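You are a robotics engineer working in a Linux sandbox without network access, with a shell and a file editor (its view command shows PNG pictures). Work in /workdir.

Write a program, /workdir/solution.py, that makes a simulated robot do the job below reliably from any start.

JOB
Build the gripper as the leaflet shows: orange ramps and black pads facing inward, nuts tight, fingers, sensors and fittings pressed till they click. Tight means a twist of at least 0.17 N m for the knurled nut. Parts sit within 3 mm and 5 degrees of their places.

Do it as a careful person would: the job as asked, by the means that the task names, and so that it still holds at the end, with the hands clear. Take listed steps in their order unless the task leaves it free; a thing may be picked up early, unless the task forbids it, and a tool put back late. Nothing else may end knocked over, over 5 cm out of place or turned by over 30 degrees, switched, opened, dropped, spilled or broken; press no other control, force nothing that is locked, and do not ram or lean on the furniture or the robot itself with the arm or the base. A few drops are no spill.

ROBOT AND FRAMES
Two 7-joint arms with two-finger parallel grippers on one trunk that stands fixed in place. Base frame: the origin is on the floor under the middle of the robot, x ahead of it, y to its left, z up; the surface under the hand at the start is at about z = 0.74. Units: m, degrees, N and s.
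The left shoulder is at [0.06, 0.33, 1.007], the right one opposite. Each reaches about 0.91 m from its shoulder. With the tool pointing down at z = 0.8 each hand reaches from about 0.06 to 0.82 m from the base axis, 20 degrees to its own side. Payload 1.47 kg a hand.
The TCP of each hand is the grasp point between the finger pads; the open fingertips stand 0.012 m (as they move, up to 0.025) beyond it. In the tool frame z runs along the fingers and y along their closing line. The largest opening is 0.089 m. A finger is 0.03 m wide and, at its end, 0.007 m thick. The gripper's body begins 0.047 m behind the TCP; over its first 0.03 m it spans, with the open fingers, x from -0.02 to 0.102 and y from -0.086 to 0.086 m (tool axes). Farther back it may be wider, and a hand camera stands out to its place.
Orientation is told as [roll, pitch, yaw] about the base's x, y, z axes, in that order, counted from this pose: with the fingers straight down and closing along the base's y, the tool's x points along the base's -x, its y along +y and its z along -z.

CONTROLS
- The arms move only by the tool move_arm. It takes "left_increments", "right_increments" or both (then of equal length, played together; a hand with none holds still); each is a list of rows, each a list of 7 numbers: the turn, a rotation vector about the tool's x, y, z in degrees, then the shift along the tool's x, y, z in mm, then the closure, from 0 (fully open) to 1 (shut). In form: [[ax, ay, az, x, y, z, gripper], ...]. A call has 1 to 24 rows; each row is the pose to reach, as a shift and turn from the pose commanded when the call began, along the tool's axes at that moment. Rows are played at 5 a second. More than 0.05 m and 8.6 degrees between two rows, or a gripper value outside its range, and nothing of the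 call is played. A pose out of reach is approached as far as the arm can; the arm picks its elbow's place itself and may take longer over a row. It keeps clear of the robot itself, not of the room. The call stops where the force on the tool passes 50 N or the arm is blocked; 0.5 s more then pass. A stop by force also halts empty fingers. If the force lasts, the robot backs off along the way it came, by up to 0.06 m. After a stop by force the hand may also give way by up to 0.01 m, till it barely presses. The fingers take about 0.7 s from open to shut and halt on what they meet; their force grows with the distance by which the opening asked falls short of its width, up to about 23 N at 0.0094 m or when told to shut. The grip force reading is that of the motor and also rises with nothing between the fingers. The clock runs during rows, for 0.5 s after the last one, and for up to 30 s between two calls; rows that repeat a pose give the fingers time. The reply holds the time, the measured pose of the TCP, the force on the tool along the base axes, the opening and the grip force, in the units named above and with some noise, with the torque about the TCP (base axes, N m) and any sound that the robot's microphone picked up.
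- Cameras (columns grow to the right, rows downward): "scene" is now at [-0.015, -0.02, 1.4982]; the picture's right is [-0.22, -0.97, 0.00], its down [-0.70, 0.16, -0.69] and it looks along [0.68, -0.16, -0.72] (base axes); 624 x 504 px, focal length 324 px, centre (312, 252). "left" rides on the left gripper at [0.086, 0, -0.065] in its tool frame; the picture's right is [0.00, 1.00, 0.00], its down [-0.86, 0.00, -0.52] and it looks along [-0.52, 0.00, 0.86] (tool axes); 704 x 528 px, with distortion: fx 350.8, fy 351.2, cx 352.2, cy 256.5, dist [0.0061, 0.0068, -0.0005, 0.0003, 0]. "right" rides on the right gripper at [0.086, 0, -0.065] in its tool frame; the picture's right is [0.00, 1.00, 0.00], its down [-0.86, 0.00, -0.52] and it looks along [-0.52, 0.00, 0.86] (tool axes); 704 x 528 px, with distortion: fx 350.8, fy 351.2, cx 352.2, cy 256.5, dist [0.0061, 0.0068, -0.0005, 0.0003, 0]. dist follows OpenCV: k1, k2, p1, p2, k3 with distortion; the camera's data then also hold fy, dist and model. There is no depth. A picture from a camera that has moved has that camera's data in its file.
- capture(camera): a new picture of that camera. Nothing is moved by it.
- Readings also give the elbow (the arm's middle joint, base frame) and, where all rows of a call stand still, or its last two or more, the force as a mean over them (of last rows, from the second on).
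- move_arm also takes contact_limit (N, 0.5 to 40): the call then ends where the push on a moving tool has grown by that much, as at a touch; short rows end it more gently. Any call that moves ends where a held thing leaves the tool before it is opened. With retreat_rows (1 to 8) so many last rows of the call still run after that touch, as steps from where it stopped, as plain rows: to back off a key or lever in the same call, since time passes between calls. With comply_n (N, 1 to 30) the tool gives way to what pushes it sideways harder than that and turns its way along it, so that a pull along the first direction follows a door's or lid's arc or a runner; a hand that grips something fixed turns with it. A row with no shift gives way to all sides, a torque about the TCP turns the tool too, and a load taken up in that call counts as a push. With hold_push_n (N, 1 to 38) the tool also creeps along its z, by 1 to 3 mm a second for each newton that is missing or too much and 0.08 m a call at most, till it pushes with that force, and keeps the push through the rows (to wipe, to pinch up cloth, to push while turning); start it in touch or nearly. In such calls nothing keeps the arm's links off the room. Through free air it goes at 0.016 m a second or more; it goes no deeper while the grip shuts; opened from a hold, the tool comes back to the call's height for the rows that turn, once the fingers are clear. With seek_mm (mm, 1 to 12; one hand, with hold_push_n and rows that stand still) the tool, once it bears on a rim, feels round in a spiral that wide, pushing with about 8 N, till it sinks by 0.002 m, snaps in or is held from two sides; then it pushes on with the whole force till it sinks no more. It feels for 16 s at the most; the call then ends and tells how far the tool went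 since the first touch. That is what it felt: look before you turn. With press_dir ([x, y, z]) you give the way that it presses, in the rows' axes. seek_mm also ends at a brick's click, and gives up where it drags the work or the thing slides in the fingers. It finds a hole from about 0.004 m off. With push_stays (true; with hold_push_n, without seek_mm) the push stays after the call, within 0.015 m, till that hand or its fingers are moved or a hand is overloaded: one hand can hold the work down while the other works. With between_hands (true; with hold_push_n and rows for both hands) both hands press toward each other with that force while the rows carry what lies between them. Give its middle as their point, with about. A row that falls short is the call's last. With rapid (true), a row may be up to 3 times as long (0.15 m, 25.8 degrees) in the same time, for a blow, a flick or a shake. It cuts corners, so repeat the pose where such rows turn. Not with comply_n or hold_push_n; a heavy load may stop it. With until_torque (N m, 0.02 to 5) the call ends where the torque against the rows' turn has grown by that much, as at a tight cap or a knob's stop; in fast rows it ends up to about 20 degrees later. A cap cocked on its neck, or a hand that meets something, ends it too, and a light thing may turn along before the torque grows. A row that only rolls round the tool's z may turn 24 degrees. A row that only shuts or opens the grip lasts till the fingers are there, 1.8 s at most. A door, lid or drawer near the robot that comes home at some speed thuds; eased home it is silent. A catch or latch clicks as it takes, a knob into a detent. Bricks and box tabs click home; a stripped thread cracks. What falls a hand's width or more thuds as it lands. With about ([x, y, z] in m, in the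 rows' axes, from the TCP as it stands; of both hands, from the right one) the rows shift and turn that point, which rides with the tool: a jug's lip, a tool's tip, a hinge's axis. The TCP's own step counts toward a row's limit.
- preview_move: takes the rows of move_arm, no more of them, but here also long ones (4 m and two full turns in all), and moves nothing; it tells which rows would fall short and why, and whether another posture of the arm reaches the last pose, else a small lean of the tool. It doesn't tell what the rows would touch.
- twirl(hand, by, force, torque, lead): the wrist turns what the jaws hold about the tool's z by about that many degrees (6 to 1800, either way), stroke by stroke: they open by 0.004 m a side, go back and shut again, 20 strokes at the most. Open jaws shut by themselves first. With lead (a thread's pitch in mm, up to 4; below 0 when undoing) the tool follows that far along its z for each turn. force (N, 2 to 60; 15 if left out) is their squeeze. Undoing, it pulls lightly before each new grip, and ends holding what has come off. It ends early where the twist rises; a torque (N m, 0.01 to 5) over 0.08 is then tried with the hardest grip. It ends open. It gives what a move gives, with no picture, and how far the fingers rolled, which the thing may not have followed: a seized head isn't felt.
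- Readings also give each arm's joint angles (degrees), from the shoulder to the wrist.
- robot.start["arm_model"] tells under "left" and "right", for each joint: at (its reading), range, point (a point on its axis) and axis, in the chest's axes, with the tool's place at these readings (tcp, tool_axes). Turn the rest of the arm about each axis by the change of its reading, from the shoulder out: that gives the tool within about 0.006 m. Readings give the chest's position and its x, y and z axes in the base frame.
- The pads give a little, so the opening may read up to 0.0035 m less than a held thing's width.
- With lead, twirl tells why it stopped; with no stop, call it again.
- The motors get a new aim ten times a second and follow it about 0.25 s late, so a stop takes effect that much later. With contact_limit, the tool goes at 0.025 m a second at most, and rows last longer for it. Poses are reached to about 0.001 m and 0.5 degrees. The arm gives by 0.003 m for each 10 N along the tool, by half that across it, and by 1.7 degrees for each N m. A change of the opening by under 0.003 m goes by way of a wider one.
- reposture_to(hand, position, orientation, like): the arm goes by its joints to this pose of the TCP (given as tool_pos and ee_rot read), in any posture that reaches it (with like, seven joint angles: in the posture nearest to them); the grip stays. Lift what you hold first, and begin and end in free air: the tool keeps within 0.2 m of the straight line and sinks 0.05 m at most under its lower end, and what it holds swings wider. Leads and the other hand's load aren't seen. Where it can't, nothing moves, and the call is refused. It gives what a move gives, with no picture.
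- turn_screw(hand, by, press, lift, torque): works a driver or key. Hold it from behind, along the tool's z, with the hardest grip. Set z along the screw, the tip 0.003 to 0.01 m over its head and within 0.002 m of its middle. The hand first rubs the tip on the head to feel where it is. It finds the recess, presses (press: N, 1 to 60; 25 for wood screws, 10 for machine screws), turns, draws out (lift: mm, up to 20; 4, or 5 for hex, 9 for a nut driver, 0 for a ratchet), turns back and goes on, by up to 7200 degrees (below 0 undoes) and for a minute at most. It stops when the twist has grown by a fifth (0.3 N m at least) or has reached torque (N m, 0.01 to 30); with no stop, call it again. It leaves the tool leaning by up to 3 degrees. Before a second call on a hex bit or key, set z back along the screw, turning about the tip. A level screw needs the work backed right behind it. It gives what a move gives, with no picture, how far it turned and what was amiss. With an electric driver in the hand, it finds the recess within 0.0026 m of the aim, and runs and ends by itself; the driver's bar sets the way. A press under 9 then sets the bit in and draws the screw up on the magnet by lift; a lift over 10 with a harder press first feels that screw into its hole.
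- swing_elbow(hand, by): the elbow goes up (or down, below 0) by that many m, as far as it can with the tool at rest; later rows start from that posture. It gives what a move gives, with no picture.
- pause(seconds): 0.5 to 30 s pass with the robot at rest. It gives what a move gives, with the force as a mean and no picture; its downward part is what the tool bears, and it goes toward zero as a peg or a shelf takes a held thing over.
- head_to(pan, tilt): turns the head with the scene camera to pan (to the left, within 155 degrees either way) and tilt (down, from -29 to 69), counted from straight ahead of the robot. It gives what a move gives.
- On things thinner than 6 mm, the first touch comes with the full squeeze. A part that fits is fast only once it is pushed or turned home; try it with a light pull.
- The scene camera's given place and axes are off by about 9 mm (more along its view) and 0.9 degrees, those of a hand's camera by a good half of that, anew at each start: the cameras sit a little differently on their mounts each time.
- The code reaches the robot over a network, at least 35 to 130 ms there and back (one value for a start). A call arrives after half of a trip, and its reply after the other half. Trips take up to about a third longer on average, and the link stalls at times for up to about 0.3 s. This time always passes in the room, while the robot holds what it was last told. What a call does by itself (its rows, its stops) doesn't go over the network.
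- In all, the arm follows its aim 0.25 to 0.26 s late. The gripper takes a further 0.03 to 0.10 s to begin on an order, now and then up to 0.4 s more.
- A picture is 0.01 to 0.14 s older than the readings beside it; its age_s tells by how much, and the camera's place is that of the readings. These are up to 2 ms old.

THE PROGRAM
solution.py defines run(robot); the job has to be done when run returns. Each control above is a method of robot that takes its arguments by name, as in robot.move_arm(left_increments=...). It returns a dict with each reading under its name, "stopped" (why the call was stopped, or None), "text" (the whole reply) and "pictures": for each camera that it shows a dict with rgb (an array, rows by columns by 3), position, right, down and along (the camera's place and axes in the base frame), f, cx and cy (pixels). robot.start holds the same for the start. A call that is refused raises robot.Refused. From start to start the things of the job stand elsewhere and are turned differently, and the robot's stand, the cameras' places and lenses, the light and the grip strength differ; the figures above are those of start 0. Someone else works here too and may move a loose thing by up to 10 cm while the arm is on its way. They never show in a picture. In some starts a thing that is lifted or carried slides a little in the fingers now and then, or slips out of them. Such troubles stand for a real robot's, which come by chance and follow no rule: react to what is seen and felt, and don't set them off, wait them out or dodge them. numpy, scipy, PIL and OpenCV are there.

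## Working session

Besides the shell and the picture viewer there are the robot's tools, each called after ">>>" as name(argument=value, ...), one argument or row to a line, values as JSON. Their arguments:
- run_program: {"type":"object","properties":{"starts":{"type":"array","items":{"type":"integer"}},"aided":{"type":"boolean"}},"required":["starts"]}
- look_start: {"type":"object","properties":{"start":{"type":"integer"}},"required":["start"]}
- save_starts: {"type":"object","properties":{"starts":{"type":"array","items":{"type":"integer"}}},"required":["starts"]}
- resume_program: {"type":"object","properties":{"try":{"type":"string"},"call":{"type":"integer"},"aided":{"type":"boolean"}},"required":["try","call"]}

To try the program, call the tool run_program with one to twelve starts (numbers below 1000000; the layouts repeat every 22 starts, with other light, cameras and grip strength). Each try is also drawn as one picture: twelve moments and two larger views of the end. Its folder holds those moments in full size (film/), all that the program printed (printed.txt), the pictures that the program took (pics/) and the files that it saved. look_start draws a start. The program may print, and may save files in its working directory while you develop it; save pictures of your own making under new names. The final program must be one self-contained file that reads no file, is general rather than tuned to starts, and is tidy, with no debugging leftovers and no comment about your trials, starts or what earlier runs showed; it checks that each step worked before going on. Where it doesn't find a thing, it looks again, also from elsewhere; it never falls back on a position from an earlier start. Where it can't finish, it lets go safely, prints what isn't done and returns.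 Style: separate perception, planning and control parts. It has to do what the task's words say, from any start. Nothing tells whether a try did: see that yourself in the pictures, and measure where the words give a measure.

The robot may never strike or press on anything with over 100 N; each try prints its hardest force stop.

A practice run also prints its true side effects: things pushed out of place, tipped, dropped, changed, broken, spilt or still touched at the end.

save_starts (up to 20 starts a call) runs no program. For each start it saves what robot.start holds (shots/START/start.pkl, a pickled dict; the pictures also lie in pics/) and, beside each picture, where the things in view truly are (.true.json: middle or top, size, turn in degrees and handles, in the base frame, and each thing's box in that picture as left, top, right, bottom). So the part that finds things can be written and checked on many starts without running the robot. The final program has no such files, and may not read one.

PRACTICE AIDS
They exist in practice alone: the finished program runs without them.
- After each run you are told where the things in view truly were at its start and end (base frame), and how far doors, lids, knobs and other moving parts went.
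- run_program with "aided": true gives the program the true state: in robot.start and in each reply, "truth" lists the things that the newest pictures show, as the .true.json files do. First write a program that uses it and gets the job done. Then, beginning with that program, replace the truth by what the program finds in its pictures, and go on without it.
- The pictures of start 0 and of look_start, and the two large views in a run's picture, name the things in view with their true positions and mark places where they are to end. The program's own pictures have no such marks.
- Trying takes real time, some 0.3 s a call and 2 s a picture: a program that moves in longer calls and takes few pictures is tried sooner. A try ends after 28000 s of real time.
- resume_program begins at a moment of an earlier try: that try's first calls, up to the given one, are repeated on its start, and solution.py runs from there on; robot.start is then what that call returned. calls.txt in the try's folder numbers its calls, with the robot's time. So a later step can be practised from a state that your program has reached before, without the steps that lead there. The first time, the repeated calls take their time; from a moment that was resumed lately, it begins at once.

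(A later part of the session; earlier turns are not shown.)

View /tmp/show.png

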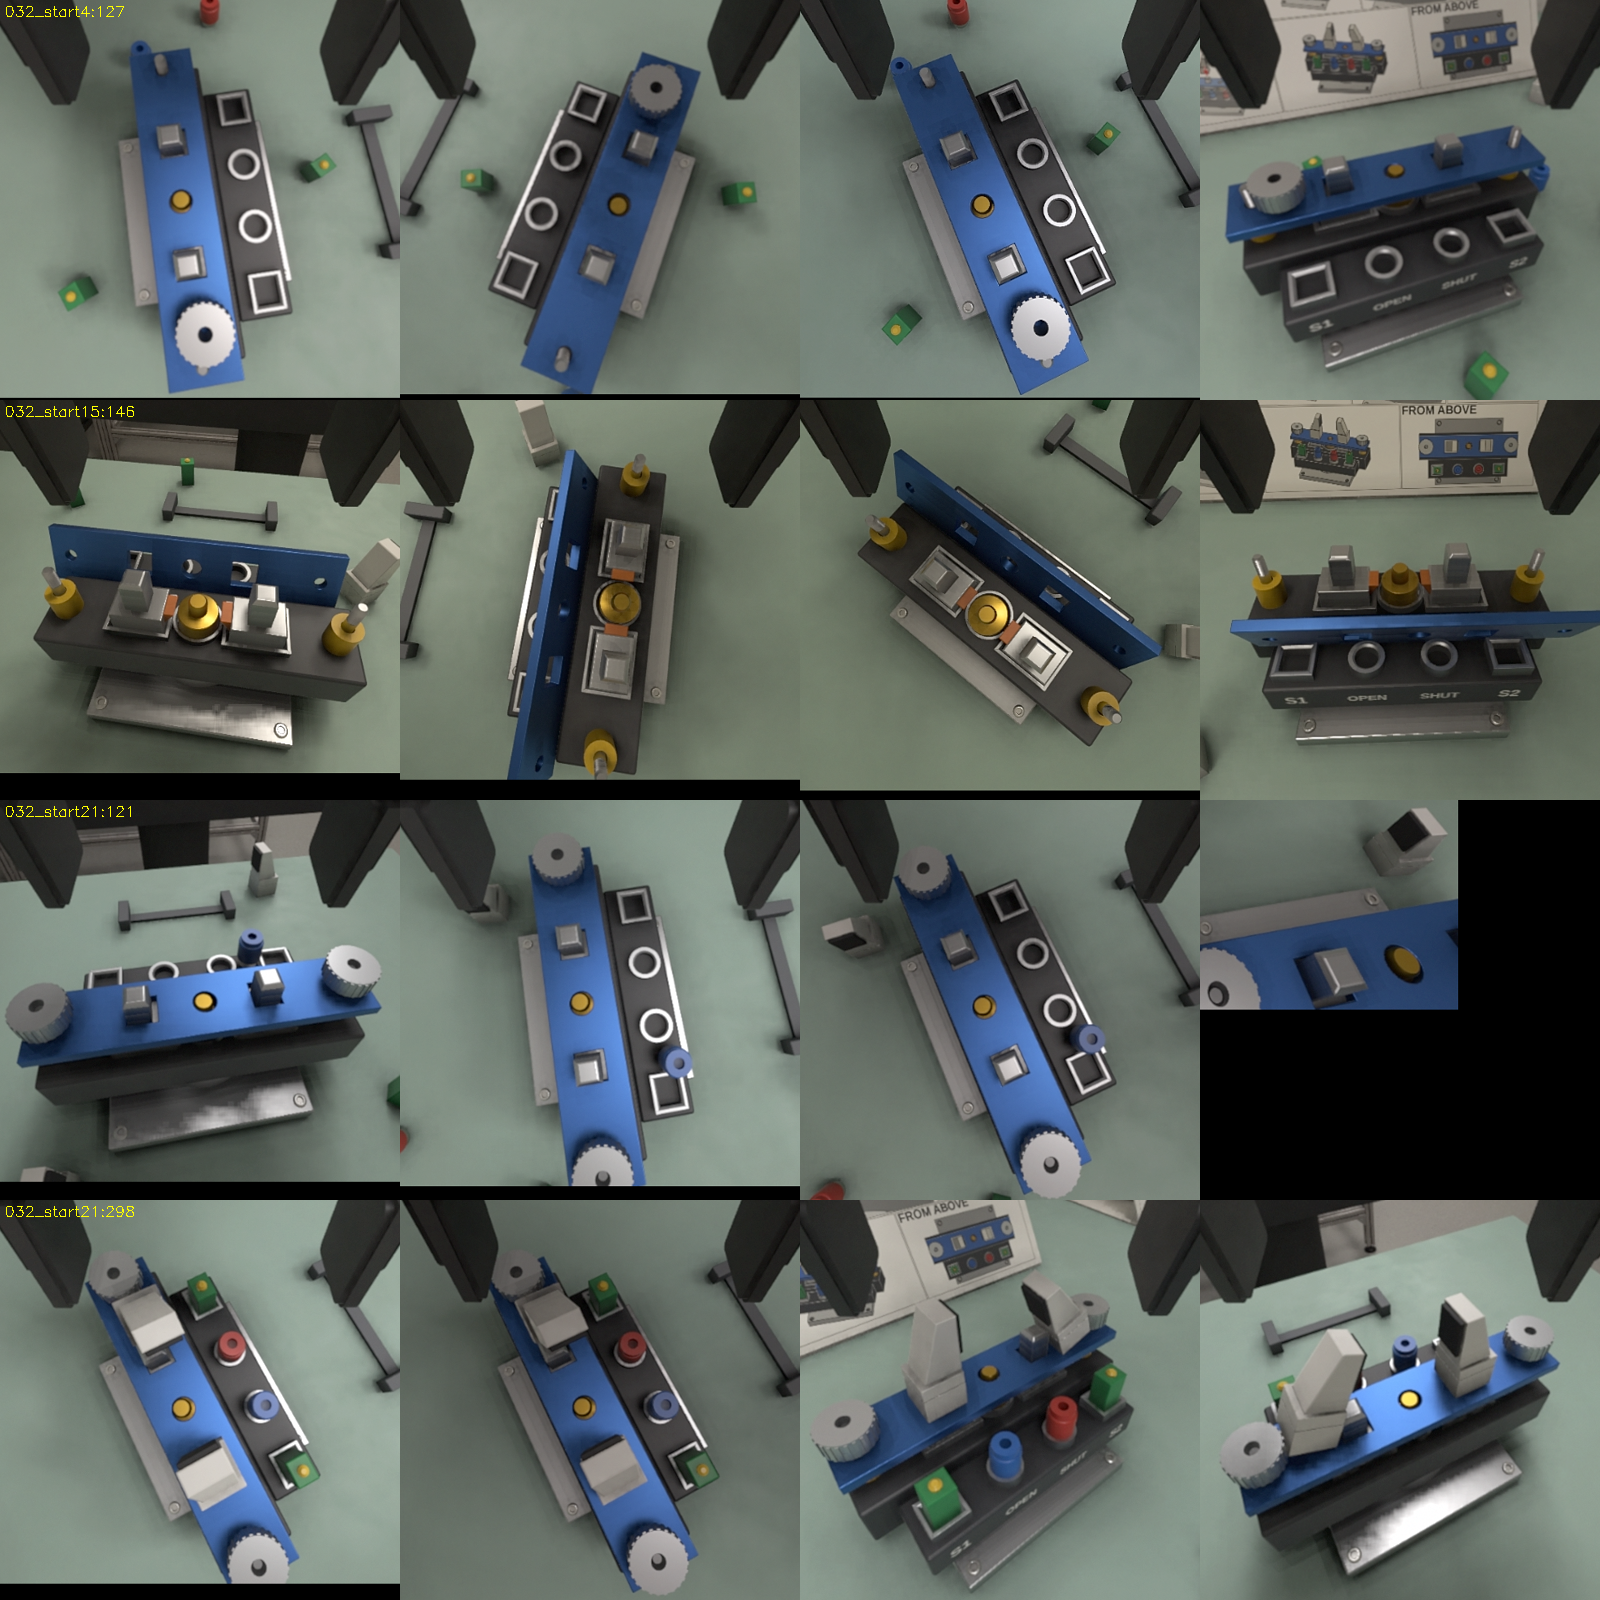

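```bash
cd /workdir && ls && wc -l src/* dev/* && cat build.sh && cat src/a_head.py src/b_geometry.py src/c_models.py
```

```text
build.sh
dev
layout_stats.py
pics
runs
shots
solution.py
src
start0
v
      18 src/a_head.py
     222 src/b_geometry.py
     198 src/c_models.py
     178 src/d_vision.py
      89 src/e_body.py
     493 src/f_parts.py
     125 src/g_space.py
     335 src/h_plan.py
     232 src/i_control.py
     345 src/j_job.py
      26 dev/base.py
       5 dev/bodies0.pkl
      11 dev/bodyviews.py
       1 dev/c7.npy
       1 dev/cal7.pkl
       0 dev/cal7b.pkl
      23 dev/case15.py
   39261 dev/colours.pkl
      16 dev/crops.py
      19 dev/det.py
      22 dev/drop.py
      10 dev/e1.py
      40 dev/e2.py
      23 dev/e3.py
      33 dev/e4.py
      19 dev/e5.py
       3 dev/edit.py
      16 dev/fit1.py
      41 dev/fit2.py
      39 dev/fit3.py
      21 dev/fit4.py
      10 dev/grips.py
     121 dev/layouts.pkl
      54 dev/lib.py
      20 dev/lycase.py
      23 dev/lying.py
       6 dev/mk_bench.py
       6 dev/mk_bench2.py
      30 dev/pfit.py
      21 dev/plan.py
      45 dev/rough.py
      35 dev/s1.py
    2910 dev/scene_0.pkl
    1308 dev/scene_1.pkl
    1290 dev/scene_110.pkl
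    1296 dev/scene_111.pkl
    1578 dev/scene_112.pkl
    1305 dev/scene_113.pkl
    1348 dev/scene_123.pkl
    5015 dev/scene_124.pkl
    1299 dev/scene_126.pkl
    1574 dev/scene_127.pkl
    3770 dev/scene_130.pkl
    4990 dev/scene_131.pkl
    1580 dev/scene_2.pkl
    1307 dev/scene_3.pkl
    1330 dev/scene_4.pkl
   14752 dev/scene_5.pkl
    2416 dev/scene_6.pkl
    1311 dev/scene_8.pkl
       2 dev/seat7.py
      26 dev/seat_eval.py
      13 dev/show.py
      70 dev/trace.py
      10 dev/up.py
      66 dev/x.py
      20 dev/x1.py
      22 dev/x2.py
      14 dev/x3.py
   92858 total
#!/bin/bash
# build.sh [extra files]: concatenates src/*.py and the extras into solution.py
cd /workdir; cat src/*.py "$@" > solution.py; python -c "import ast;ast.parse(open('solution.py').read())"; wc -l solution.py
"""Builds the parallel gripper of the leaflet with a two-armed robot.

Parts of this file: geometry, models of the kit, perception, planning, control, and the job itself.
Lengths are in mm and angles in degrees, except where the robot is called.
"""
import contextlib
import functools
import itertools
import re
from dataclasses import dataclass, field, replace

import cv2
import numpy as np
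from scipy import ndimage
from scipy.optimize import least_squares
from scipy.spatial import ConvexHull
from scipy.spatial.transform import Rotation


# ======================================================================================================================
# Geometry
# ======================================================================================================================

X, Y, Z = np.eye(3)


def unit(v):
    v = np.asarray(v, float)
    return v / np.maximum(np.linalg.norm(v, axis=-1, keepdims=True), 1e-12)


def turn(axis, degrees=1.0):
    """The rotation about an axis; the axis' length multiplies the angle."""
    return cv2.Rodrigues(np.radians(np.asarray(axis, float) * degrees))[0]


def turn_vector(rotation):
    return Rotation.from_matrix(rotation).as_rotvec(degrees=True)


def frame(position=(0, 0, 0), rotation=None):
    pose = np.eye(4)
    pose[:3, 3] = position
    if rotation is not None:
        pose[:3, :3] = rotation
    return pose


def inverse(pose):
    return frame(-pose[:3, :3].T @ pose[:3, 3], pose[:3, :3].T)


def carry(pose, points):
    return np.asarray(points, float) @ pose[:3, :3].T + pose[:3, 3]


def shifted(pose, by):
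    return frame(pose[:3, 3] + by, pose[:3, :3])


def nudged(pose, step):
    """The pose shifted by step[:3] and turned about its own origin by step[3:], both in the outer axes."""
    return frame(pose[:3, 3] + step[:3], turn(step[3:]) @ pose[:3, :3])


def gap_between(a, b):
    """Distance and angle between two poses."""
    return np.linalg.norm(a[:3, 3] - b[:3, 3]), np.linalg.norm(turn_vector(a[:3, :3] @ b[:3, :3].T))


def blend(a, b, share):
    rotation = turn(turn_vector(b[:3, :3] @ a[:3, :3].T), share) @ a[:3, :3]
    return frame(a[:3, 3] + share * (b[:3, 3] - a[:3, 3]), rotation)


def angle_between(a, b):
    return np.degrees(np.arccos(np.clip(unit(a) @ unit(b), -1, 1)))


def bearing(vector):
    return np.degrees(np.arctan2(vector[1], vector[0]))


def wrapped(degrees, period=360.0):
    return (degrees + period / 2) % period - period / 2


DOWN = np.diag([-1.0, 1.0, -1.0])


def attitude(yaw, lean=(0, 0, 0)):
    """The tool's rotation: fingers down, turned by yaw, then leant by a level rotation vector."""
    return turn(lean) @ turn(Z, yaw) @ DOWN


def lean_of(axis):
    """The level rotation vector that takes the vertical to this axis."""
    return unit(np.cross(Z, axis)) * angle_between(Z, axis)


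def righted(way):
    """The least rotation after which this direction points up."""
    return turn(lean_of(way), -1) if way[2] > -0.9999 else turn(X, 180)


def yaw_and_lean(rotation):
    lean = lean_of(-rotation[:, 2])
    return bearing(-(turn(lean, -1) @ rotation)[:, 0]), lean


def circle_points(radius, z, x=0.0, y=0.0, count=20):
    angles = np.arange(count) * 2 * np.pi / count
    return np.c_[x + radius * np.cos(angles), y + radius * np.sin(angles), np.full(count, float(z))]


def rectangle_points(xs, ys, z):
    return np.array([(xs[0], ys[0], z), (xs[1], ys[0], z), (xs[1], ys[1], z), (xs[0], ys[1], z)], float)


class Solid:
    """A convex piece of a thing. A round one keeps (x, y, radius, low, high) in `drum`."""

    def __init__(self, points, colour="steel", drum=None):
        self.points, self.colour, self.drum = np.asarray(points, float), colour, drum
        hull, self.bounds = ConvexHull(self.points), (self.points.min(axis=0), self.points.max(axis=0))
        planes, self.volume = hull.equations, hull.volume
        repeated = np.tril(planes[:, :3] @ planes[:, :3].T > 0.99999, -1).any(axis=1)
        self.planes = planes[~repeated]

    def corners(self):
        """The sharp edges, as pairs of points."""
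        on = np.abs(self.points @ self.planes[:, :3].T + self.planes[:, 3]) < 0.01
        shared = np.triu(on.astype(int) @ on.T.astype(int), 1)
        return [(self.points[i], self.points[j]) for i, j in np.argwhere(shared >= 2)]

    def wires(self, spacing=2.5):
        """Points along the edges."""
        lines = [np.linspace(a, b, 2 + int(np.linalg.norm(a - b) / spacing))[1:-1] for a, b in self.corners()]
        return np.vstack([self.points] + lines)

    def distance(self, points):
        """A lower bound of the distance of points from the solid; below zero inside."""
        return (points @ self.planes[:, :3].T + self.planes[:, 3]).max(axis=-1)

    def entry(self, starts, ways, shrink=0.0):
        """Where the rays start + t * way, t from 0 to 1, enter the solid; infinite where they miss it."""
        depth = -(starts @ self.planes[:, :3].T + self.planes[:, 3] + shrink)
        rate = ways @ self.planes[:, :3].T
        rate[np.abs(rate) < 1e-9] = 1e-9
        t = depth / rate
        enter, leave = np.where(rate < 0, t, 0).max(axis=1), np.where(rate > 0, t, 1).min(axis=1)
        return np.where(np.maximum(enter, 0) < np.minimum(leave, 1), enter, np.inf)


def box(xs, ys, zs, colour="steel"):
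    return Solid(list(itertools.product(xs, ys, zs)), colour)


def drum(radius, zs, colour="steel", x=0.0, y=0.0):
    return Solid(np.vstack([circle_points(radius, z, x, y) for z in zs]), colour, (x, y, radius, *zs))


def both(value):
    return -value, value


def line_mark(a, b, spacing, bright=(0, 0, 0)):
    """Samples of a straight edge: rows of point, tangent and the way to its brighter side (zero if unknown)."""
    count = max(1, int(round(np.linalg.norm(b - a) / spacing)))
    share = 0.08 + 0.84 * (np.arange(count)[:, None] + 0.5) / count
    return np.c_[a + share * (b - a), np.tile(unit(b - a), (count, 1)), np.tile(bright, (count, 1))]


def circle_mark(radius, z, x=0.0, y=0.0, spacing=2.0, brighter_outside=0):
    points = circle_points(radius, z, x, y, max(12, int(2 * np.pi * radius / spacing)))
    outward = unit(points - (x, y, z))
    return np.c_[points, np.cross(Z, outward), brighter_outside * outward]


def rectangle_marks(xs, ys, z, spacing=2.0, brighter_outside=0):
    corners = rectangle_points(sorted(xs), sorted(ys), z)
    sides = zip(corners, np.roll(corners, -1, axis=0))
    return [line_mark(a, b, spacing, brighter_outside * np.cross(unit(b - a), Z)) for a, b in sides]


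class Shape:
    """A rigid thing: convex solids, and the edges by which it is known in a picture."""

    def __init__(self, solids, marks=(), outlined=None, spacing=2.0):
        self.solids, self.spacing = list(solids), spacing
        outlined = self.solids if outlined is None else outlined
        self.drums = [solid.drum for solid in outlined if solid.drum]
        self.marks = list(marks)
        for solid in outlined:
            if solid.drum:
                x, y, radius, *heights = solid.drum
                self.marks += [circle_mark(radius, z, x, y, spacing) for z in heights]
            else:
                self.marks += [line_mark(a, b, spacing) for a, b in solid.corners() if np.linalg.norm(a - b) > 3.5]
        self.samples = np.vstack(self.marks) if self.marks else np.zeros((0, 9))
        self.points = np.vstack([solid.points for solid in self.solids])
        self.wires = np.vstack([solid.wires() for solid in self.solids])
        self.middle = (self.points.min(axis=0) + self.points.max(axis=0)) / 2
        self.mass_centre = np.average([solid.points.mean(axis=0) for solid in self.solids], 0, [solid.volume for solid in self.solids])
        self.radius = np.linalg.norm(self.points - self.middle, axis=1).max()

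    def edges(self, eye):
        """The edge samples that an eye at this point sees, with the flanks of round pieces."""
        samples = [self.samples]
        for x, y, radius, low, high in self.drums:
            distance = np.hypot(eye[0] - x, eye[1] - y)
            if distance > 1.5 * radius:
                for angle in np.arctan2(eye[1] - y, eye[0] - x) + np.array(both(np.arccos(radius / distance))):
                    foot = np.array([x + radius * np.cos(angle), y + radius * np.sin(angle), low])
                    samples.append(line_mark(foot, foot + (high - low) * Z, self.spacing))
        samples = np.vstack(samples)
        return samples[~self.hides(samples[:, :3], eye, 0.15)]

    def hides(self, points, eye, shrink=0.0):
        ways = eye - points
        hidden = np.zeros(len(points), bool)
        nearest = np.clip(((self.middle - points) * ways).sum(axis=1) / (ways * ways).sum(axis=1), 0, 1)
        near = np.linalg.norm(points + nearest[:, None] * ways - self.middle, axis=1) < self.radius - min(shrink, 0)
        if near.any():
            for solid in self.solids:
                hidden[near] |= np.isfinite(solid.entry(points[near], ways[near], shrink))
        return hidden

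    def distance(self, points):
        return np.min([solid.distance(points) for solid in self.solids], axis=0)

    def far_to_near(self, eye):
        """The solids in the order for painting: each one sits on a face of the solid that it touches."""
        order = [self.solids[0]]
        for solid in self.solids[1:]:
            centre = solid.points.mean(axis=0)
            host = min(order, key=lambda other: other.distance(centre))
            face = host.planes[(host.planes @ np.r_[centre, 1]).argmax()]
            order.insert(len(order) if face @ np.r_[eye, 1] > 0 else 0, solid)
        return order


# ======================================================================================================================
# Models of the kit and of the hand
# ======================================================================================================================

STUD_Y, JAW_Y, FITTING_Y, SENSOR_Y, SOCKET_X = 76.0, 32.0, 19.0, 56.0, -40.0
DECK, LEDGE, BAR_LEVEL, BAR_TOP, STUD_TOP = 52.0, 44.0, 68.0, 74.0, 86.0
FULL_OPENING = 88.9


def body_shape():
    """The gripper body. Its origin is on the table under the piston; the sockets' ledge lies toward -x."""
    solids = [box((-64.5, 44.5), both(60), (0, 10.5)), drum(32, (10.5, 24), "black", x=-10),
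              box(both(22), both(88), (24, DECK), "black"), box((-54, -22), both(72), (24, LEDGE), "black"),
              drum(13.8, (DECK, 57))]
    marks = [circle_mark(13.82, 57, brighter_outside=-1)]
    for side in (-1, 1):
        pocket, socket = side * JAW_Y + np.array(both(17.76)), side * SENSOR_Y + np.array(both(10.4))
        across = SOCKET_X + np.array(both(9.44))
        marks += rectangle_marks(both(13.46), pocket, 57, 2.5, -1) + rectangle_marks(across, socket, 51, 2.5, -1)
        marks.append(circle_mark(9.57, 51, SOCKET_X, side * FITTING_Y, brighter_outside=-1))
        solids += [box(both(13.46), pocket, (DECK, 57)), box(across, socket, (LEDGE, 51)),
                   drum(9.57, (LEDGE, 51), x=SOCKET_X, y=side * FITTING_Y), drum(3, (DECK, STUD_TOP), y=side * STUD_Y)]
    return Shape(solids, marks, outlined=[])


def leaflet_shape(foot, y_low, y_high, floor):
    """The room that a leaflet on its stand may take: it rises from its foot and leans back."""
    side = ((foot, floor), (foot + 170, floor + 290), (foot + 250, floor + 290), (foot + 250, floor))
    return Shape([Solid([(x, y, z) for x, z in side for y in (y_low - 5, y_high + 5)])], outlined=[])


def piston_shape():
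    return Shape([drum(11, (0, 14), "brass"), drum(5, (14, 22.8), "brass")])


def jaw_shape():
    """The ramp points along +x."""
    ramp = box((14, 19.6), both(6), (8, 16), "orange")
    tip = Solid(np.vstack([rectangle_points(both(6), both(6), 35), rectangle_points(both(4.35), both(4.35), 37)]))
    return Shape([box(both(14), both(10), (0, 16)), box(both(6), both(6), (16, 35)), tip, ramp])


def bush_shape():
    return Shape([drum(8, (0, 16), "yellow")], [circle_mark(3.33, z, brighter_outside=1) for z in (0, 16)])


def bar_shape():
    """Its length lies along y."""
    marks = [circle_mark(6.2, 6)]
    for side in (-1, 1):
        marks += [circle_mark(3.65, 6, y=side * STUD_Y)] + rectangle_marks(both(7.7), side * JAW_Y + np.array(both(7.7)), 6)
    return Shape([box(both(18), both(88), (0, 6), "blue")], marks, spacing=4)


def nut_shape():
    return Shape([drum(7, (0, 5)), drum(12.5, (5, 16))], [circle_mark(3.25, 16)])


def fitting_shape(colour):
    solids = [drum(6, (0, 7.5)), drum(7.9, (7.5, 21.4), colour), drum(6.7, (21.4, 26), colour)]
    return Shape(solids, [circle_mark(2.85, 26, brighter_outside=1)], outlined=solids[1:])


def sensor_shape():
    """Its wider side lies along y."""
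    return Shape([box(both(6), both(7), (0, 27.5), "green"), drum(2.9, (27.5, 28), "yellow")])


def finger_shape():
    """The pad looks along +x."""
    blade = Solid([(x, y, z) for x, z in ((-11, 21.5), (11, 21.5), (11, 52), (2.4, 52)) for y in both(9)], "white")
    return Shape([box(both(11), both(11), (0, 21.5), "white"), blade, box((11, 13), both(8), (32, 51), "black")])


@dataclass(frozen=True)
class Pinch:
    """Two opposite faces to hold a part by. `axis` is their bearing in the part's frame; None on a round part."""
    axis: float | None
    width: float
    breadth: float
    low: float
    high: float
    tips: tuple = ()  # the heights of the fingertips at which the part can be fitted, the best first


@dataclass(frozen=True, eq=False)
class Kind:
    name: str
    shape: Shape
    symmetry: int  # how many turns about its axis look alike; 0 for a round part
    pinches: tuple
    reversible: bool = False  # whether it is the same upside down

    def spun(self, way, toward=X):
        """The directions that are the same to the part as this one. On a round part they lie in line with `toward`."""
        spins = range(0, 360, 360 // self.symmetry) if self.symmetry else bearing(toward) - bearing(way) + np.array([0, 180])
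        return [turn(Z, spin) @ way for spin in spins]

    def ups(self):
        """The directions of the part that point up when it rests on a table; its axis comes first."""
        faces = Solid(self.shape.points).planes
        depths = -faces @ np.r_[self.shape.mass_centre, 1]
        slack = depths - depths[:, None] * (faces[:, :3] @ faces[:, :3].T) + np.eye(len(faces))
        ups = []
        for up in sorted(-faces[slack.min(axis=1) > 0.02, :3], key=lambda way: -way[2]):
            known = any(same @ up > 0.999 for other in ups for same in self.spun(other, up))
            if not known and not (self.reversible and up[2] < -0.1):
                ups.append(up)
        return ups

    def standing(self, rotation):
        """The pose with this rotation in which the part touches a table at the height of the origin, with its middle over that."""
        middle = rotation @ self.shape.middle
        return frame((-middle[0], -middle[1], -(self.shape.points @ rotation[2]).min()), rotation)

    def rests(self):
        return [self.standing(righted(up)) for up in self.ups]


PISTON = Kind("piston", piston_shape(), 0, (Pinch(None, 22, 0, 0, 14, (6.5,)), Pinch(None, 10, 0, 14, 22.5)))
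JAW = Kind("jaw", jaw_shape(), 1, (Pinch(90, 20, 28, 0, 16, (6.5,)), Pinch(90, 12, 12, 16, 35, (17.5,)),
                                   Pinch(0, 12, 12, 16, 35, (17.5,))))
BUSH = Kind("bush", bush_shape(), 0, (Pinch(None, 16, 0, 0, 16, (3,)),), reversible=True)
BAR = Kind("guide bar", bar_shape(), 2, (Pinch(0, 36, 176, 0, 6, (-8, -4, 1)),), reversible=True)
NUT = Kind("nut", nut_shape(), 0, (Pinch(None, 25, 0, 5, 16, (4,)),))
BLUE_FITTING = Kind("blue fitting", fitting_shape("blue"), 0, (Pinch(None, 16, 0, 7.5, 21.4, (9,)),))
RED_FITTING = Kind("red fitting", fitting_shape("red"), 0, BLUE_FITTING.pinches)
SENSOR = Kind("sensor", sensor_shape(), 2, (Pinch(90, 14, 12, 0, 27.5, (9,)), Pinch(0, 12, 14, 0, 27.5, (9,))))
FINGER = Kind("finger", finger_shape(), 1, (Pinch(90, 22, 22, 0, 21.5, (3,)), Pinch(0, 22, 22, 0, 21.5),
                                            Pinch(90, 18, 22, 21.5, 52)))
KINDS = (PISTON, JAW, BUSH, BAR, NUT, BLUE_FITTING, RED_FITTING, SENSOR, FINGER)
BODY = body_shape()


@dataclass(frozen=True, eq=False)
class Seat:
    """Where a part belongs, in the body's frame."""
    name: str
    kind: Kind
    pose: np.ndarray
    depth: float  # the part first meets its counterpart this far above the seat
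    fixing: str = "lay"


def leaflet_steps():
    """The seats in the leaflet's order. Left is the body's +y side."""
    def pair(kind, x, y, z, depth, fixing="lay", facing=0):
        return [Seat(f"{name} {kind.name}", kind, frame((x, side * y, z), turn(Z, -facing * side)), depth, fixing)
                for name, side in (("left", 1), ("right", -1))]

    return (Seat("piston", PISTON, frame((0, 0, DECK)), 5),
            *pair(JAW, 0, JAW_Y, DECK, 7, facing=90),
            *pair(BUSH, 0, STUD_Y, DECK, STUD_TOP - DECK),
            Seat("guide bar", BAR, frame((0, 0, BAR_LEVEL)), 21),
            *pair(NUT, 0, STUD_Y, BAR_TOP, STUD_TOP - BAR_TOP, "screw"),
            Seat("blue fitting", BLUE_FITTING, frame((SOCKET_X, FITTING_Y, LEDGE)), 7, "click"),
            Seat("red fitting", RED_FITTING, frame((SOCKET_X, -FITTING_Y, LEDGE)), 7, "click"),
            *pair(SENSOR, SOCKET_X, SENSOR_Y, LEDGE, 7, "click"),
            *pair(FINGER, 0, JAW_Y, BAR_TOP + 1.2, 14, "click", facing=90))


SEATS = leaflet_steps()


def settled(kind, pose, floor):
    """The pose in which a part comes to rest when it is let go on the table."""
    up = max((same for up in kind.ups for same in kind.spun(up, pose[2, :3])), key=lambda way: way @ pose[2, :3])
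    place = carry(pose, kind.shape.middle)
    return shifted(kind.standing(righted(pose[:3, :3] @ up) @ pose[:3, :3]), (*place[:2], floor))


def link_angle(opening):
    """The fingers swing on links 55 mm long; this is how far these lean outward."""
    return np.degrees(np.arcsin((opening / 2 - 9) / 55))


def fingertip(opening):
    """How far the fingertips stand beyond the TCP."""
    return 55 * np.cos(np.radians(link_angle(opening))) - 30.04


@functools.lru_cache(maxsize=None)
def hand_shape(opening):
    """The gripper with its camera, in the tool's frame. The two pads come first."""
    tip, half = fingertip(opening), opening / 2
    pad = [(x, y, z) for y in (half, half + 7) for x, z in
           ((-15, tip - 38), (15, tip - 38), (-15, tip - 2), (15, tip - 2), (-13, tip), (13, tip))]
    back = box(both(10), (half + 6, half + 13), (tip - 45, tip - 8)).points
    knuckle = np.array([(0, -2, 61), (0, 25, 48), (0, 30, 40), (0, 15, 5)]) @ turn(X, link_angle(opening)) + (0, 35, -85)
    links = [(x, y, z) for x in both(12.5) for y, z in ((half + 1, tip - 38), (half + 16, tip - 38), (10, -50), (10, -68), *knuckle[:, 1:])]
    solids = [Solid(np.array(points) * (1, side, 1), "black") for points in (pad, back, links) for side in (-1, 1)]
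    palm = Solid(np.vstack([rectangle_points(both(25), both(54), -47), rectangle_points(both(38), both(54), -120)]))
    solids += [palm, box((25, 110), both(22), (-100, -52)), box((-57, -25), both(16), (-125, -76)), drum(50, (-290, -120))]
    return Shape(solids, outlined=[])
```

```bash
cd /workdir && cat src/d_vision.py src/e_body.py
```

```text
# ======================================================================================================================
# Perception: pictures and edge fitting
# ======================================================================================================================


@dataclass(eq=False)
class Mount:
    """Where a hand camera sits, in the tool's frame, and how it sees the table's colour."""
    seat: np.ndarray
    table_tint: np.ndarray = None
    table_brightness: float = 0.0


def stated_pose(picture):
    axes = Rotation.from_matrix(np.array([picture[key] for key in ("right", "down", "along")]).T).as_matrix()
    return frame(1000 * np.asarray(picture["position"]), axes)


class View:
    """A hand camera's picture, with the pose and the opening of that hand."""

    def __init__(self, picture, mount, tool, opening):
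        self.rgb, self.mount, self.tool = picture["rgb"], mount, tool
        self.hand = hand_shape(round(opening))
        self.focal = np.array([picture["f"], picture.get("fy", picture["f"])])
        self.centre = np.array([picture["cx"], picture["cy"]])
        self.distortion = np.asarray(picture.get("dist", np.zeros(5)), float)
        self.size = np.array(self.rgb.shape[1::-1])
        self.tones = cv2.GaussianBlur(self.rgb.astype(np.float32), (0, 0), 0.7)
        self.open_sight = np.ones(self.rgb.shape[:2], np.uint8)
        for solid in self.hand.solids[:6]:
            self.paint(self.open_sight, solid.points, inverse(mount.seat), 0)
        self.open_sight = cv2.erode(self.open_sight, np.ones((5, 5), np.uint8)) > 0

    @property
    def pose(self):
        return self.tool @ self.mount.seat

    @property
    def eye(self):
        return self.pose[:3, 3]

    def paint(self, canvas, points, relative, value, corner=(0, 0)):
        """Fills the silhouette of a solid's points; `relative` is its pose in the camera's axes."""
        pixels = (self.pixels(carry(relative, points)) - corner) * 16
        cv2.fillConvexPoly(canvas, cv2.convexHull(pixels.round().astype(np.int32)), value, cv2.LINE_8, 4)

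    def shows(self, pixels, border=3):
        """Which pixels lie in the picture and aren't covered by the hand's own fingers."""
        columns, rows = pixels[..., 0], pixels[..., 1]
        inside = (columns > border) & (rows > border) & (columns < self.size[0] - 1 - border) & (rows < self.size[1] - 1 - border)
        return inside & sample(self.open_sight, pixels)

    def sees(self, points):
        local = carry(inverse(self.pose), points)
        return (local[:, 2] > 20) & self.shows(self.pixels(local))

    def pixels(self, points):
        """Projects points that are given in the camera's axes."""
        x, y = (np.clip(points[:, i] / np.maximum(points[:, 2], 1.0), -3, 3) for i in (0, 1))
        k1, k2, p1, p2, k3 = self.distortion
        r = np.minimum(x * x + y * y, 2.5)
        radial = 1 + r * (k1 + r * (k2 + r * k3))
        bent = np.c_[x * radial + 2 * p1 * x * y + p2 * (r + 2 * x * x), y * radial + 2 * p2 * x * y + p1 * (r + 2 * y * y)]
        return bent * self.focal + self.centre

    def project(self, points):
        return self.pixels(carry(inverse(self.pose), np.reshape(points, (-1, 3))))

    def rays(self, pixels):
        matrix = np.array([[self.focal[0], 0, self.centre[0]], [0, self.focal[1], self.centre[1]], [0, 0, 1]])
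        flat = cv2.undistortPoints(np.asarray(pixels, float).reshape(-1, 1, 2), matrix, self.distortion).reshape(-1, 2)
        return np.c_[flat, np.ones(len(flat))] @ self.pose[:3, :3].T

    def on_level(self, pixels, z):
        """The points at height z that these pixels show."""
        eye, rays = self.eye, self.rays(pixels)
        return eye + rays * ((z - eye[2]) / np.minimum(rays[:, 2], -0.05))[:, None]


def sample(image, pixels):
    """The image's values at the nearest pixels."""
    columns, rows = (np.clip(np.rint(pixels[..., i]).astype(int), 0, image.shape[1 - i] - 1) for i in (0, 1))
    return image[rows, columns]


@dataclass
class Outline:
    """The visible edge samples of a shape in one view."""
    points: np.ndarray
    pixels: np.ndarray
    normals: np.ndarray
    signs: np.ndarray


def outline(view, shape, relative, blockers=()):
    """`relative` is the shape's pose in the camera's axes; blockers are (shape, pose in the base frame)."""
    samples = shape.edges(inverse(relative)[:3, 3])
    local = carry(relative, samples[:, :3])
    pixels = view.pixels(local)
    tangents = view.pixels(carry(relative, samples[:, :3] + samples[:, 3:6])) - pixels
    keep = view.shows(pixels) & (local[:, 2] > 20)
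    keep &= np.linalg.norm(tangents, axis=1) * local[:, 2] > 0.25 * view.focal[0]
    for blocker, pose in blockers:
        into = inverse(pose) @ view.pose
        keep[keep] = ~blocker.hides(carry(into, local[keep]), into[:3, 3], -0.5)
    samples, pixels, normals = samples[keep], pixels[keep], unit(tangents[keep])[:, ::-1] * (1, -1)
    toward_bright = view.pixels(carry(relative, samples[:, :3] + samples[:, 6:])) - pixels
    return Outline(samples[:, :3], pixels, normals, np.sign((toward_bright * normals).sum(axis=1).round(4)))


def find_edges(view, line, reach):
    """For each sample, the offset along its normal of the likeliest edge within reach (px), and its strength."""
    if not len(line.pixels):
        return np.zeros(0), np.zeros(0)
    steps = np.arange(-np.ceil(reach) - 1.5, np.ceil(reach) + 1.6, 0.5)
    across = line.pixels[:, None] + steps[:, None] * line.normals[:, None]
    along = line.normals[:, None, ::-1] * (1, -1)
    profile = sum(cv2.remap(view.tones, (across + k * along).astype(np.float32), None, cv2.INTER_CUBIC,
                            borderMode=cv2.BORDER_REPLICATE) for k in (-1, 0, 1)) / 3
    slope = profile[:, 2:] - profile[:, :-2]
    grey = slope.mean(axis=2)
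    power = np.sqrt(grey ** 2 + 4 * ((slope - grey[..., None]) ** 2).sum(axis=2))
    power = np.where(line.signs[:, None] * grey < 0, 0, power)
    level = profile.mean(axis=(1, 2))[:, None] + 25
    before, here, after = power[:, :-2], power[:, 1:-1], power[:, 2:]
    offsets = steps[2:-2] + 0.25 * (after - before) / np.maximum(2 * here - before - after, 1e-3)
    strength = np.where((here >= before) & (here > after), here / level, 0)
    appeal = np.sqrt(strength) * np.exp(-0.5 * (np.clip(offsets, -50, 50) / reach) ** 2)
    rows, best = np.arange(len(here)), appeal.argmax(axis=1)
    strength = strength[rows, best]
    return np.where(strength > 0, offsets[rows, best], 0), strength


def trust(strength):
    return np.clip((strength - 0.015) / 0.06, 0, 1)


def fit_edges(shape, views, relative, spread, blockers=(), reaches=(4, 3, 2, 1.5, 1.2)):
    """Finds the parameters x for which the shape, at relative(x, view), lies on the pictures' edges.

    `spread` tells how far each parameter may be from zero. Returns x, its covariance and the share of the
    visible edges that was found.
    """
    spread = np.asarray(spread, float)
    x, support, normal = np.zeros(len(spread)), 0.0, np.diag(spread ** -2.0)
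    for reach in reaches:
        slopes, misses, weights = [], [], []
        for view in views:
            line = outline(view, shape, relative(x, view), blockers)
            offsets, strength = find_edges(view, line, reach)
            moved = [view.pixels(carry(relative(x + 0.01 * e, view), line.points)) - line.pixels for e in np.eye(len(x))]
            slopes.append(100 * (np.array(moved) * line.normals).sum(axis=2).T)
            misses.append(offsets)
            weights.append(trust(strength))
        slopes, misses, weights = np.vstack(slopes), np.concatenate(misses), np.concatenate(weights)
        if not len(misses):
            break
        step = np.zeros(len(x))
        for scale in reach * np.array([1.0, 0.6, 0.4, 0.3, 0.3]):
            robust = weights / (1 + ((misses - slopes @ step) / scale) ** 2) / 1.5
            normal = slopes.T @ (robust[:, None] * slopes) + np.diag(spread ** -2.0)
            step = np.linalg.solve(normal, slopes.T @ (robust * misses) - x / spread ** 2)
        x = x + step
        support = float(np.mean(weights * (np.abs(misses - slopes @ step) < 1.0)))
    return x, np.linalg.inv(normal), support



def edge_support(shape, pose, views, blockers=()):
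    """The share of the shape's visible edges that the pictures show at this pose."""
    found = [np.zeros(0)]
    for view in views:
        offsets, strength = find_edges(view, outline(view, shape, inverse(view.pose) @ pose, blockers), 1.5)
        found.append(trust(strength) * (np.abs(offsets) < 1.2))
    found = np.concatenate(found)
    return found.sum() / max(len(found), 20)


# ======================================================================================================================
# Perception: the body and the cameras
# ======================================================================================================================


def rim_template(yaw, cell):
    """The body from above: bright rims on black, without its mean."""
    fine, reach = 4, int(100 / cell)
    picture, area = (np.zeros((fine * (2 * reach + 1),) * 2, np.float32) for _ in range(2))

    def plan(points):
        return np.rint(fine * ((points @ turn(Z, yaw).T)[:, 1::-1] / cell + reach + 0.5) - 0.5).astype(np.int32)

    for solid in BODY.solids[2:4]:
        cv2.fillConvexPoly(area, cv2.convexHull(plan(solid.points)), 1)
    for solid in BODY.solids[4:]:
        if solid.points[:, 2].max() < BAR_LEVEL:
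            hull = cv2.convexHull(plan(solid.points))
            filled = cv2.fillConvexPoly(np.zeros_like(area), hull, 1)
            picture += filled * cv2.polylines(np.zeros_like(area), [hull], True, 1, int(5.5 * fine / cell))
    picture, area = (cv2.resize(image, None, fx=1 / fine, fy=1 / fine, interpolation=cv2.INTER_AREA) for image in (picture, area))
    return cv2.GaussianBlur(picture, (0, 0), 1.0), (area > 0.5).astype(np.float32)


def upright_step(step):
    """A step of x, y, z and yaw as one of all six."""
    return np.r_[step[:3], 0, 0, step[3]]


def find_body(view, table, near=None, cell=2.0):
    """Searches one picture for the rims of the body. Returns its pose and the share of the rims' edges found there."""
    if near is None:
        xs, ys, yaws = np.arange(250, 1000, cell), np.arange(-550, 550, cell), range(0, 360, 5)
    else:
        xs, ys, yaws = *(near[i, 3] + np.arange(-124, 124, cell) for i in (0, 1)), [bearing(near[:, 0])]
    grid = np.stack([*np.meshgrid(xs, ys, indexing="ij"), np.full((len(xs), len(ys)), table + 54)], axis=-1)
    pixels = view.project(grid).reshape(len(xs), len(ys), 2)
    grey = np.log(cv2.remap(view.tones.mean(axis=2), pixels.astype(np.float32), None, cv2.INTER_LINEAR) + 12)
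    ridges = np.where(view.shows(pixels), grey - cv2.GaussianBlur(grey, (0, 0), 3), 0).astype(np.float32)
    guesses = []
    for yaw in yaws:
        picture, area = rim_template(yaw, cell)
        kernel = (picture - cv2.GaussianBlur(picture, (0, 0), 3)) * area
        energy = cv2.filter2D(ridges ** 2, -1, area) + 0.01 * area.sum()
        match = cv2.filter2D(ridges, -1, kernel) / np.sqrt(energy * (kernel ** 2).sum())
        i, j = np.unravel_index(match.argmax(), match.shape)
        guesses.append((match[i, j], xs[i], ys[j], yaw))
    fits = []
    for (_, x, y, yaw), flip in itertools.product(sorted(guesses, reverse=True)[:3], (0, 180) if near is None else (0,)):
        guess = frame((x, y, table), turn(Z, yaw + flip))
        step, _, support = fit_edges(BODY, [view], lambda p, v: inverse(v.pose) @ nudged(guess, upright_step(p)),
                                     (5, 5, 8, 3), reaches=(5, 4, 3, 3, 2, 1.5, 1.2))
        pose = nudged(guess, upright_step(step))
        fits.append((support * len(outline(view, BODY, inverse(view.pose) @ pose).pixels) / len(BODY.samples), pose))
    support, pose = max(fits, key=lambda fit: fit[0])
    return pose, support


def calibrate(views, body):
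    """Finds the body's pose and the cameras' true seats together, from pictures of the body all round.

    Returns the body's pose, and for each mount how many of its pictures agree with the result.
    """
    mounts = list(dict.fromkeys(view.mount for view in views))
    spread = np.r_[20, 20, 10, 3, np.tile((4, 4, 8, 1, 1, 1), len(mounts))]
    sightings = [(view, *find_body(view, body[2, 3], near=body)) for view in views]
    sightings = [(view, inverse(view.pose) @ pose) for view, pose, support in sightings if support > 0.4]

    def seat(x, mount):
        at = 4 + 6 * mounts.index(mount)
        return mount.seat @ nudged(np.eye(4), x[at:at + 6])

    def relative(x, view):
        return inverse(view.tool @ seat(x, view.mount)) @ nudged(body, upright_step(x))

    def misses(x):
        points = BODY.samples[::12, :3]
        return np.concatenate([(view.pixels(carry(relative(x, view), points)) - view.pixels(carry(seen, points))).ravel()
                               for view, seen in sightings] + [x / spread])

    rough = least_squares(misses, np.zeros(len(spread)), loss="soft_l1").x
    fine = rough + fit_edges(BODY, views, lambda x, view: relative(rough + x, view), spread, reaches=(3, 2, 1.5, 1.2, 1.2))[0]
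    body = nudged(body, upright_step(fine))
    for mount in mounts:
        mount.seat = seat(fine, mount)
    agreeing = [view.mount for view in views if edge_support(BODY, body, [view]) > 0.5]
    return body, {mount: agreeing.count(mount) for mount in mounts}
```

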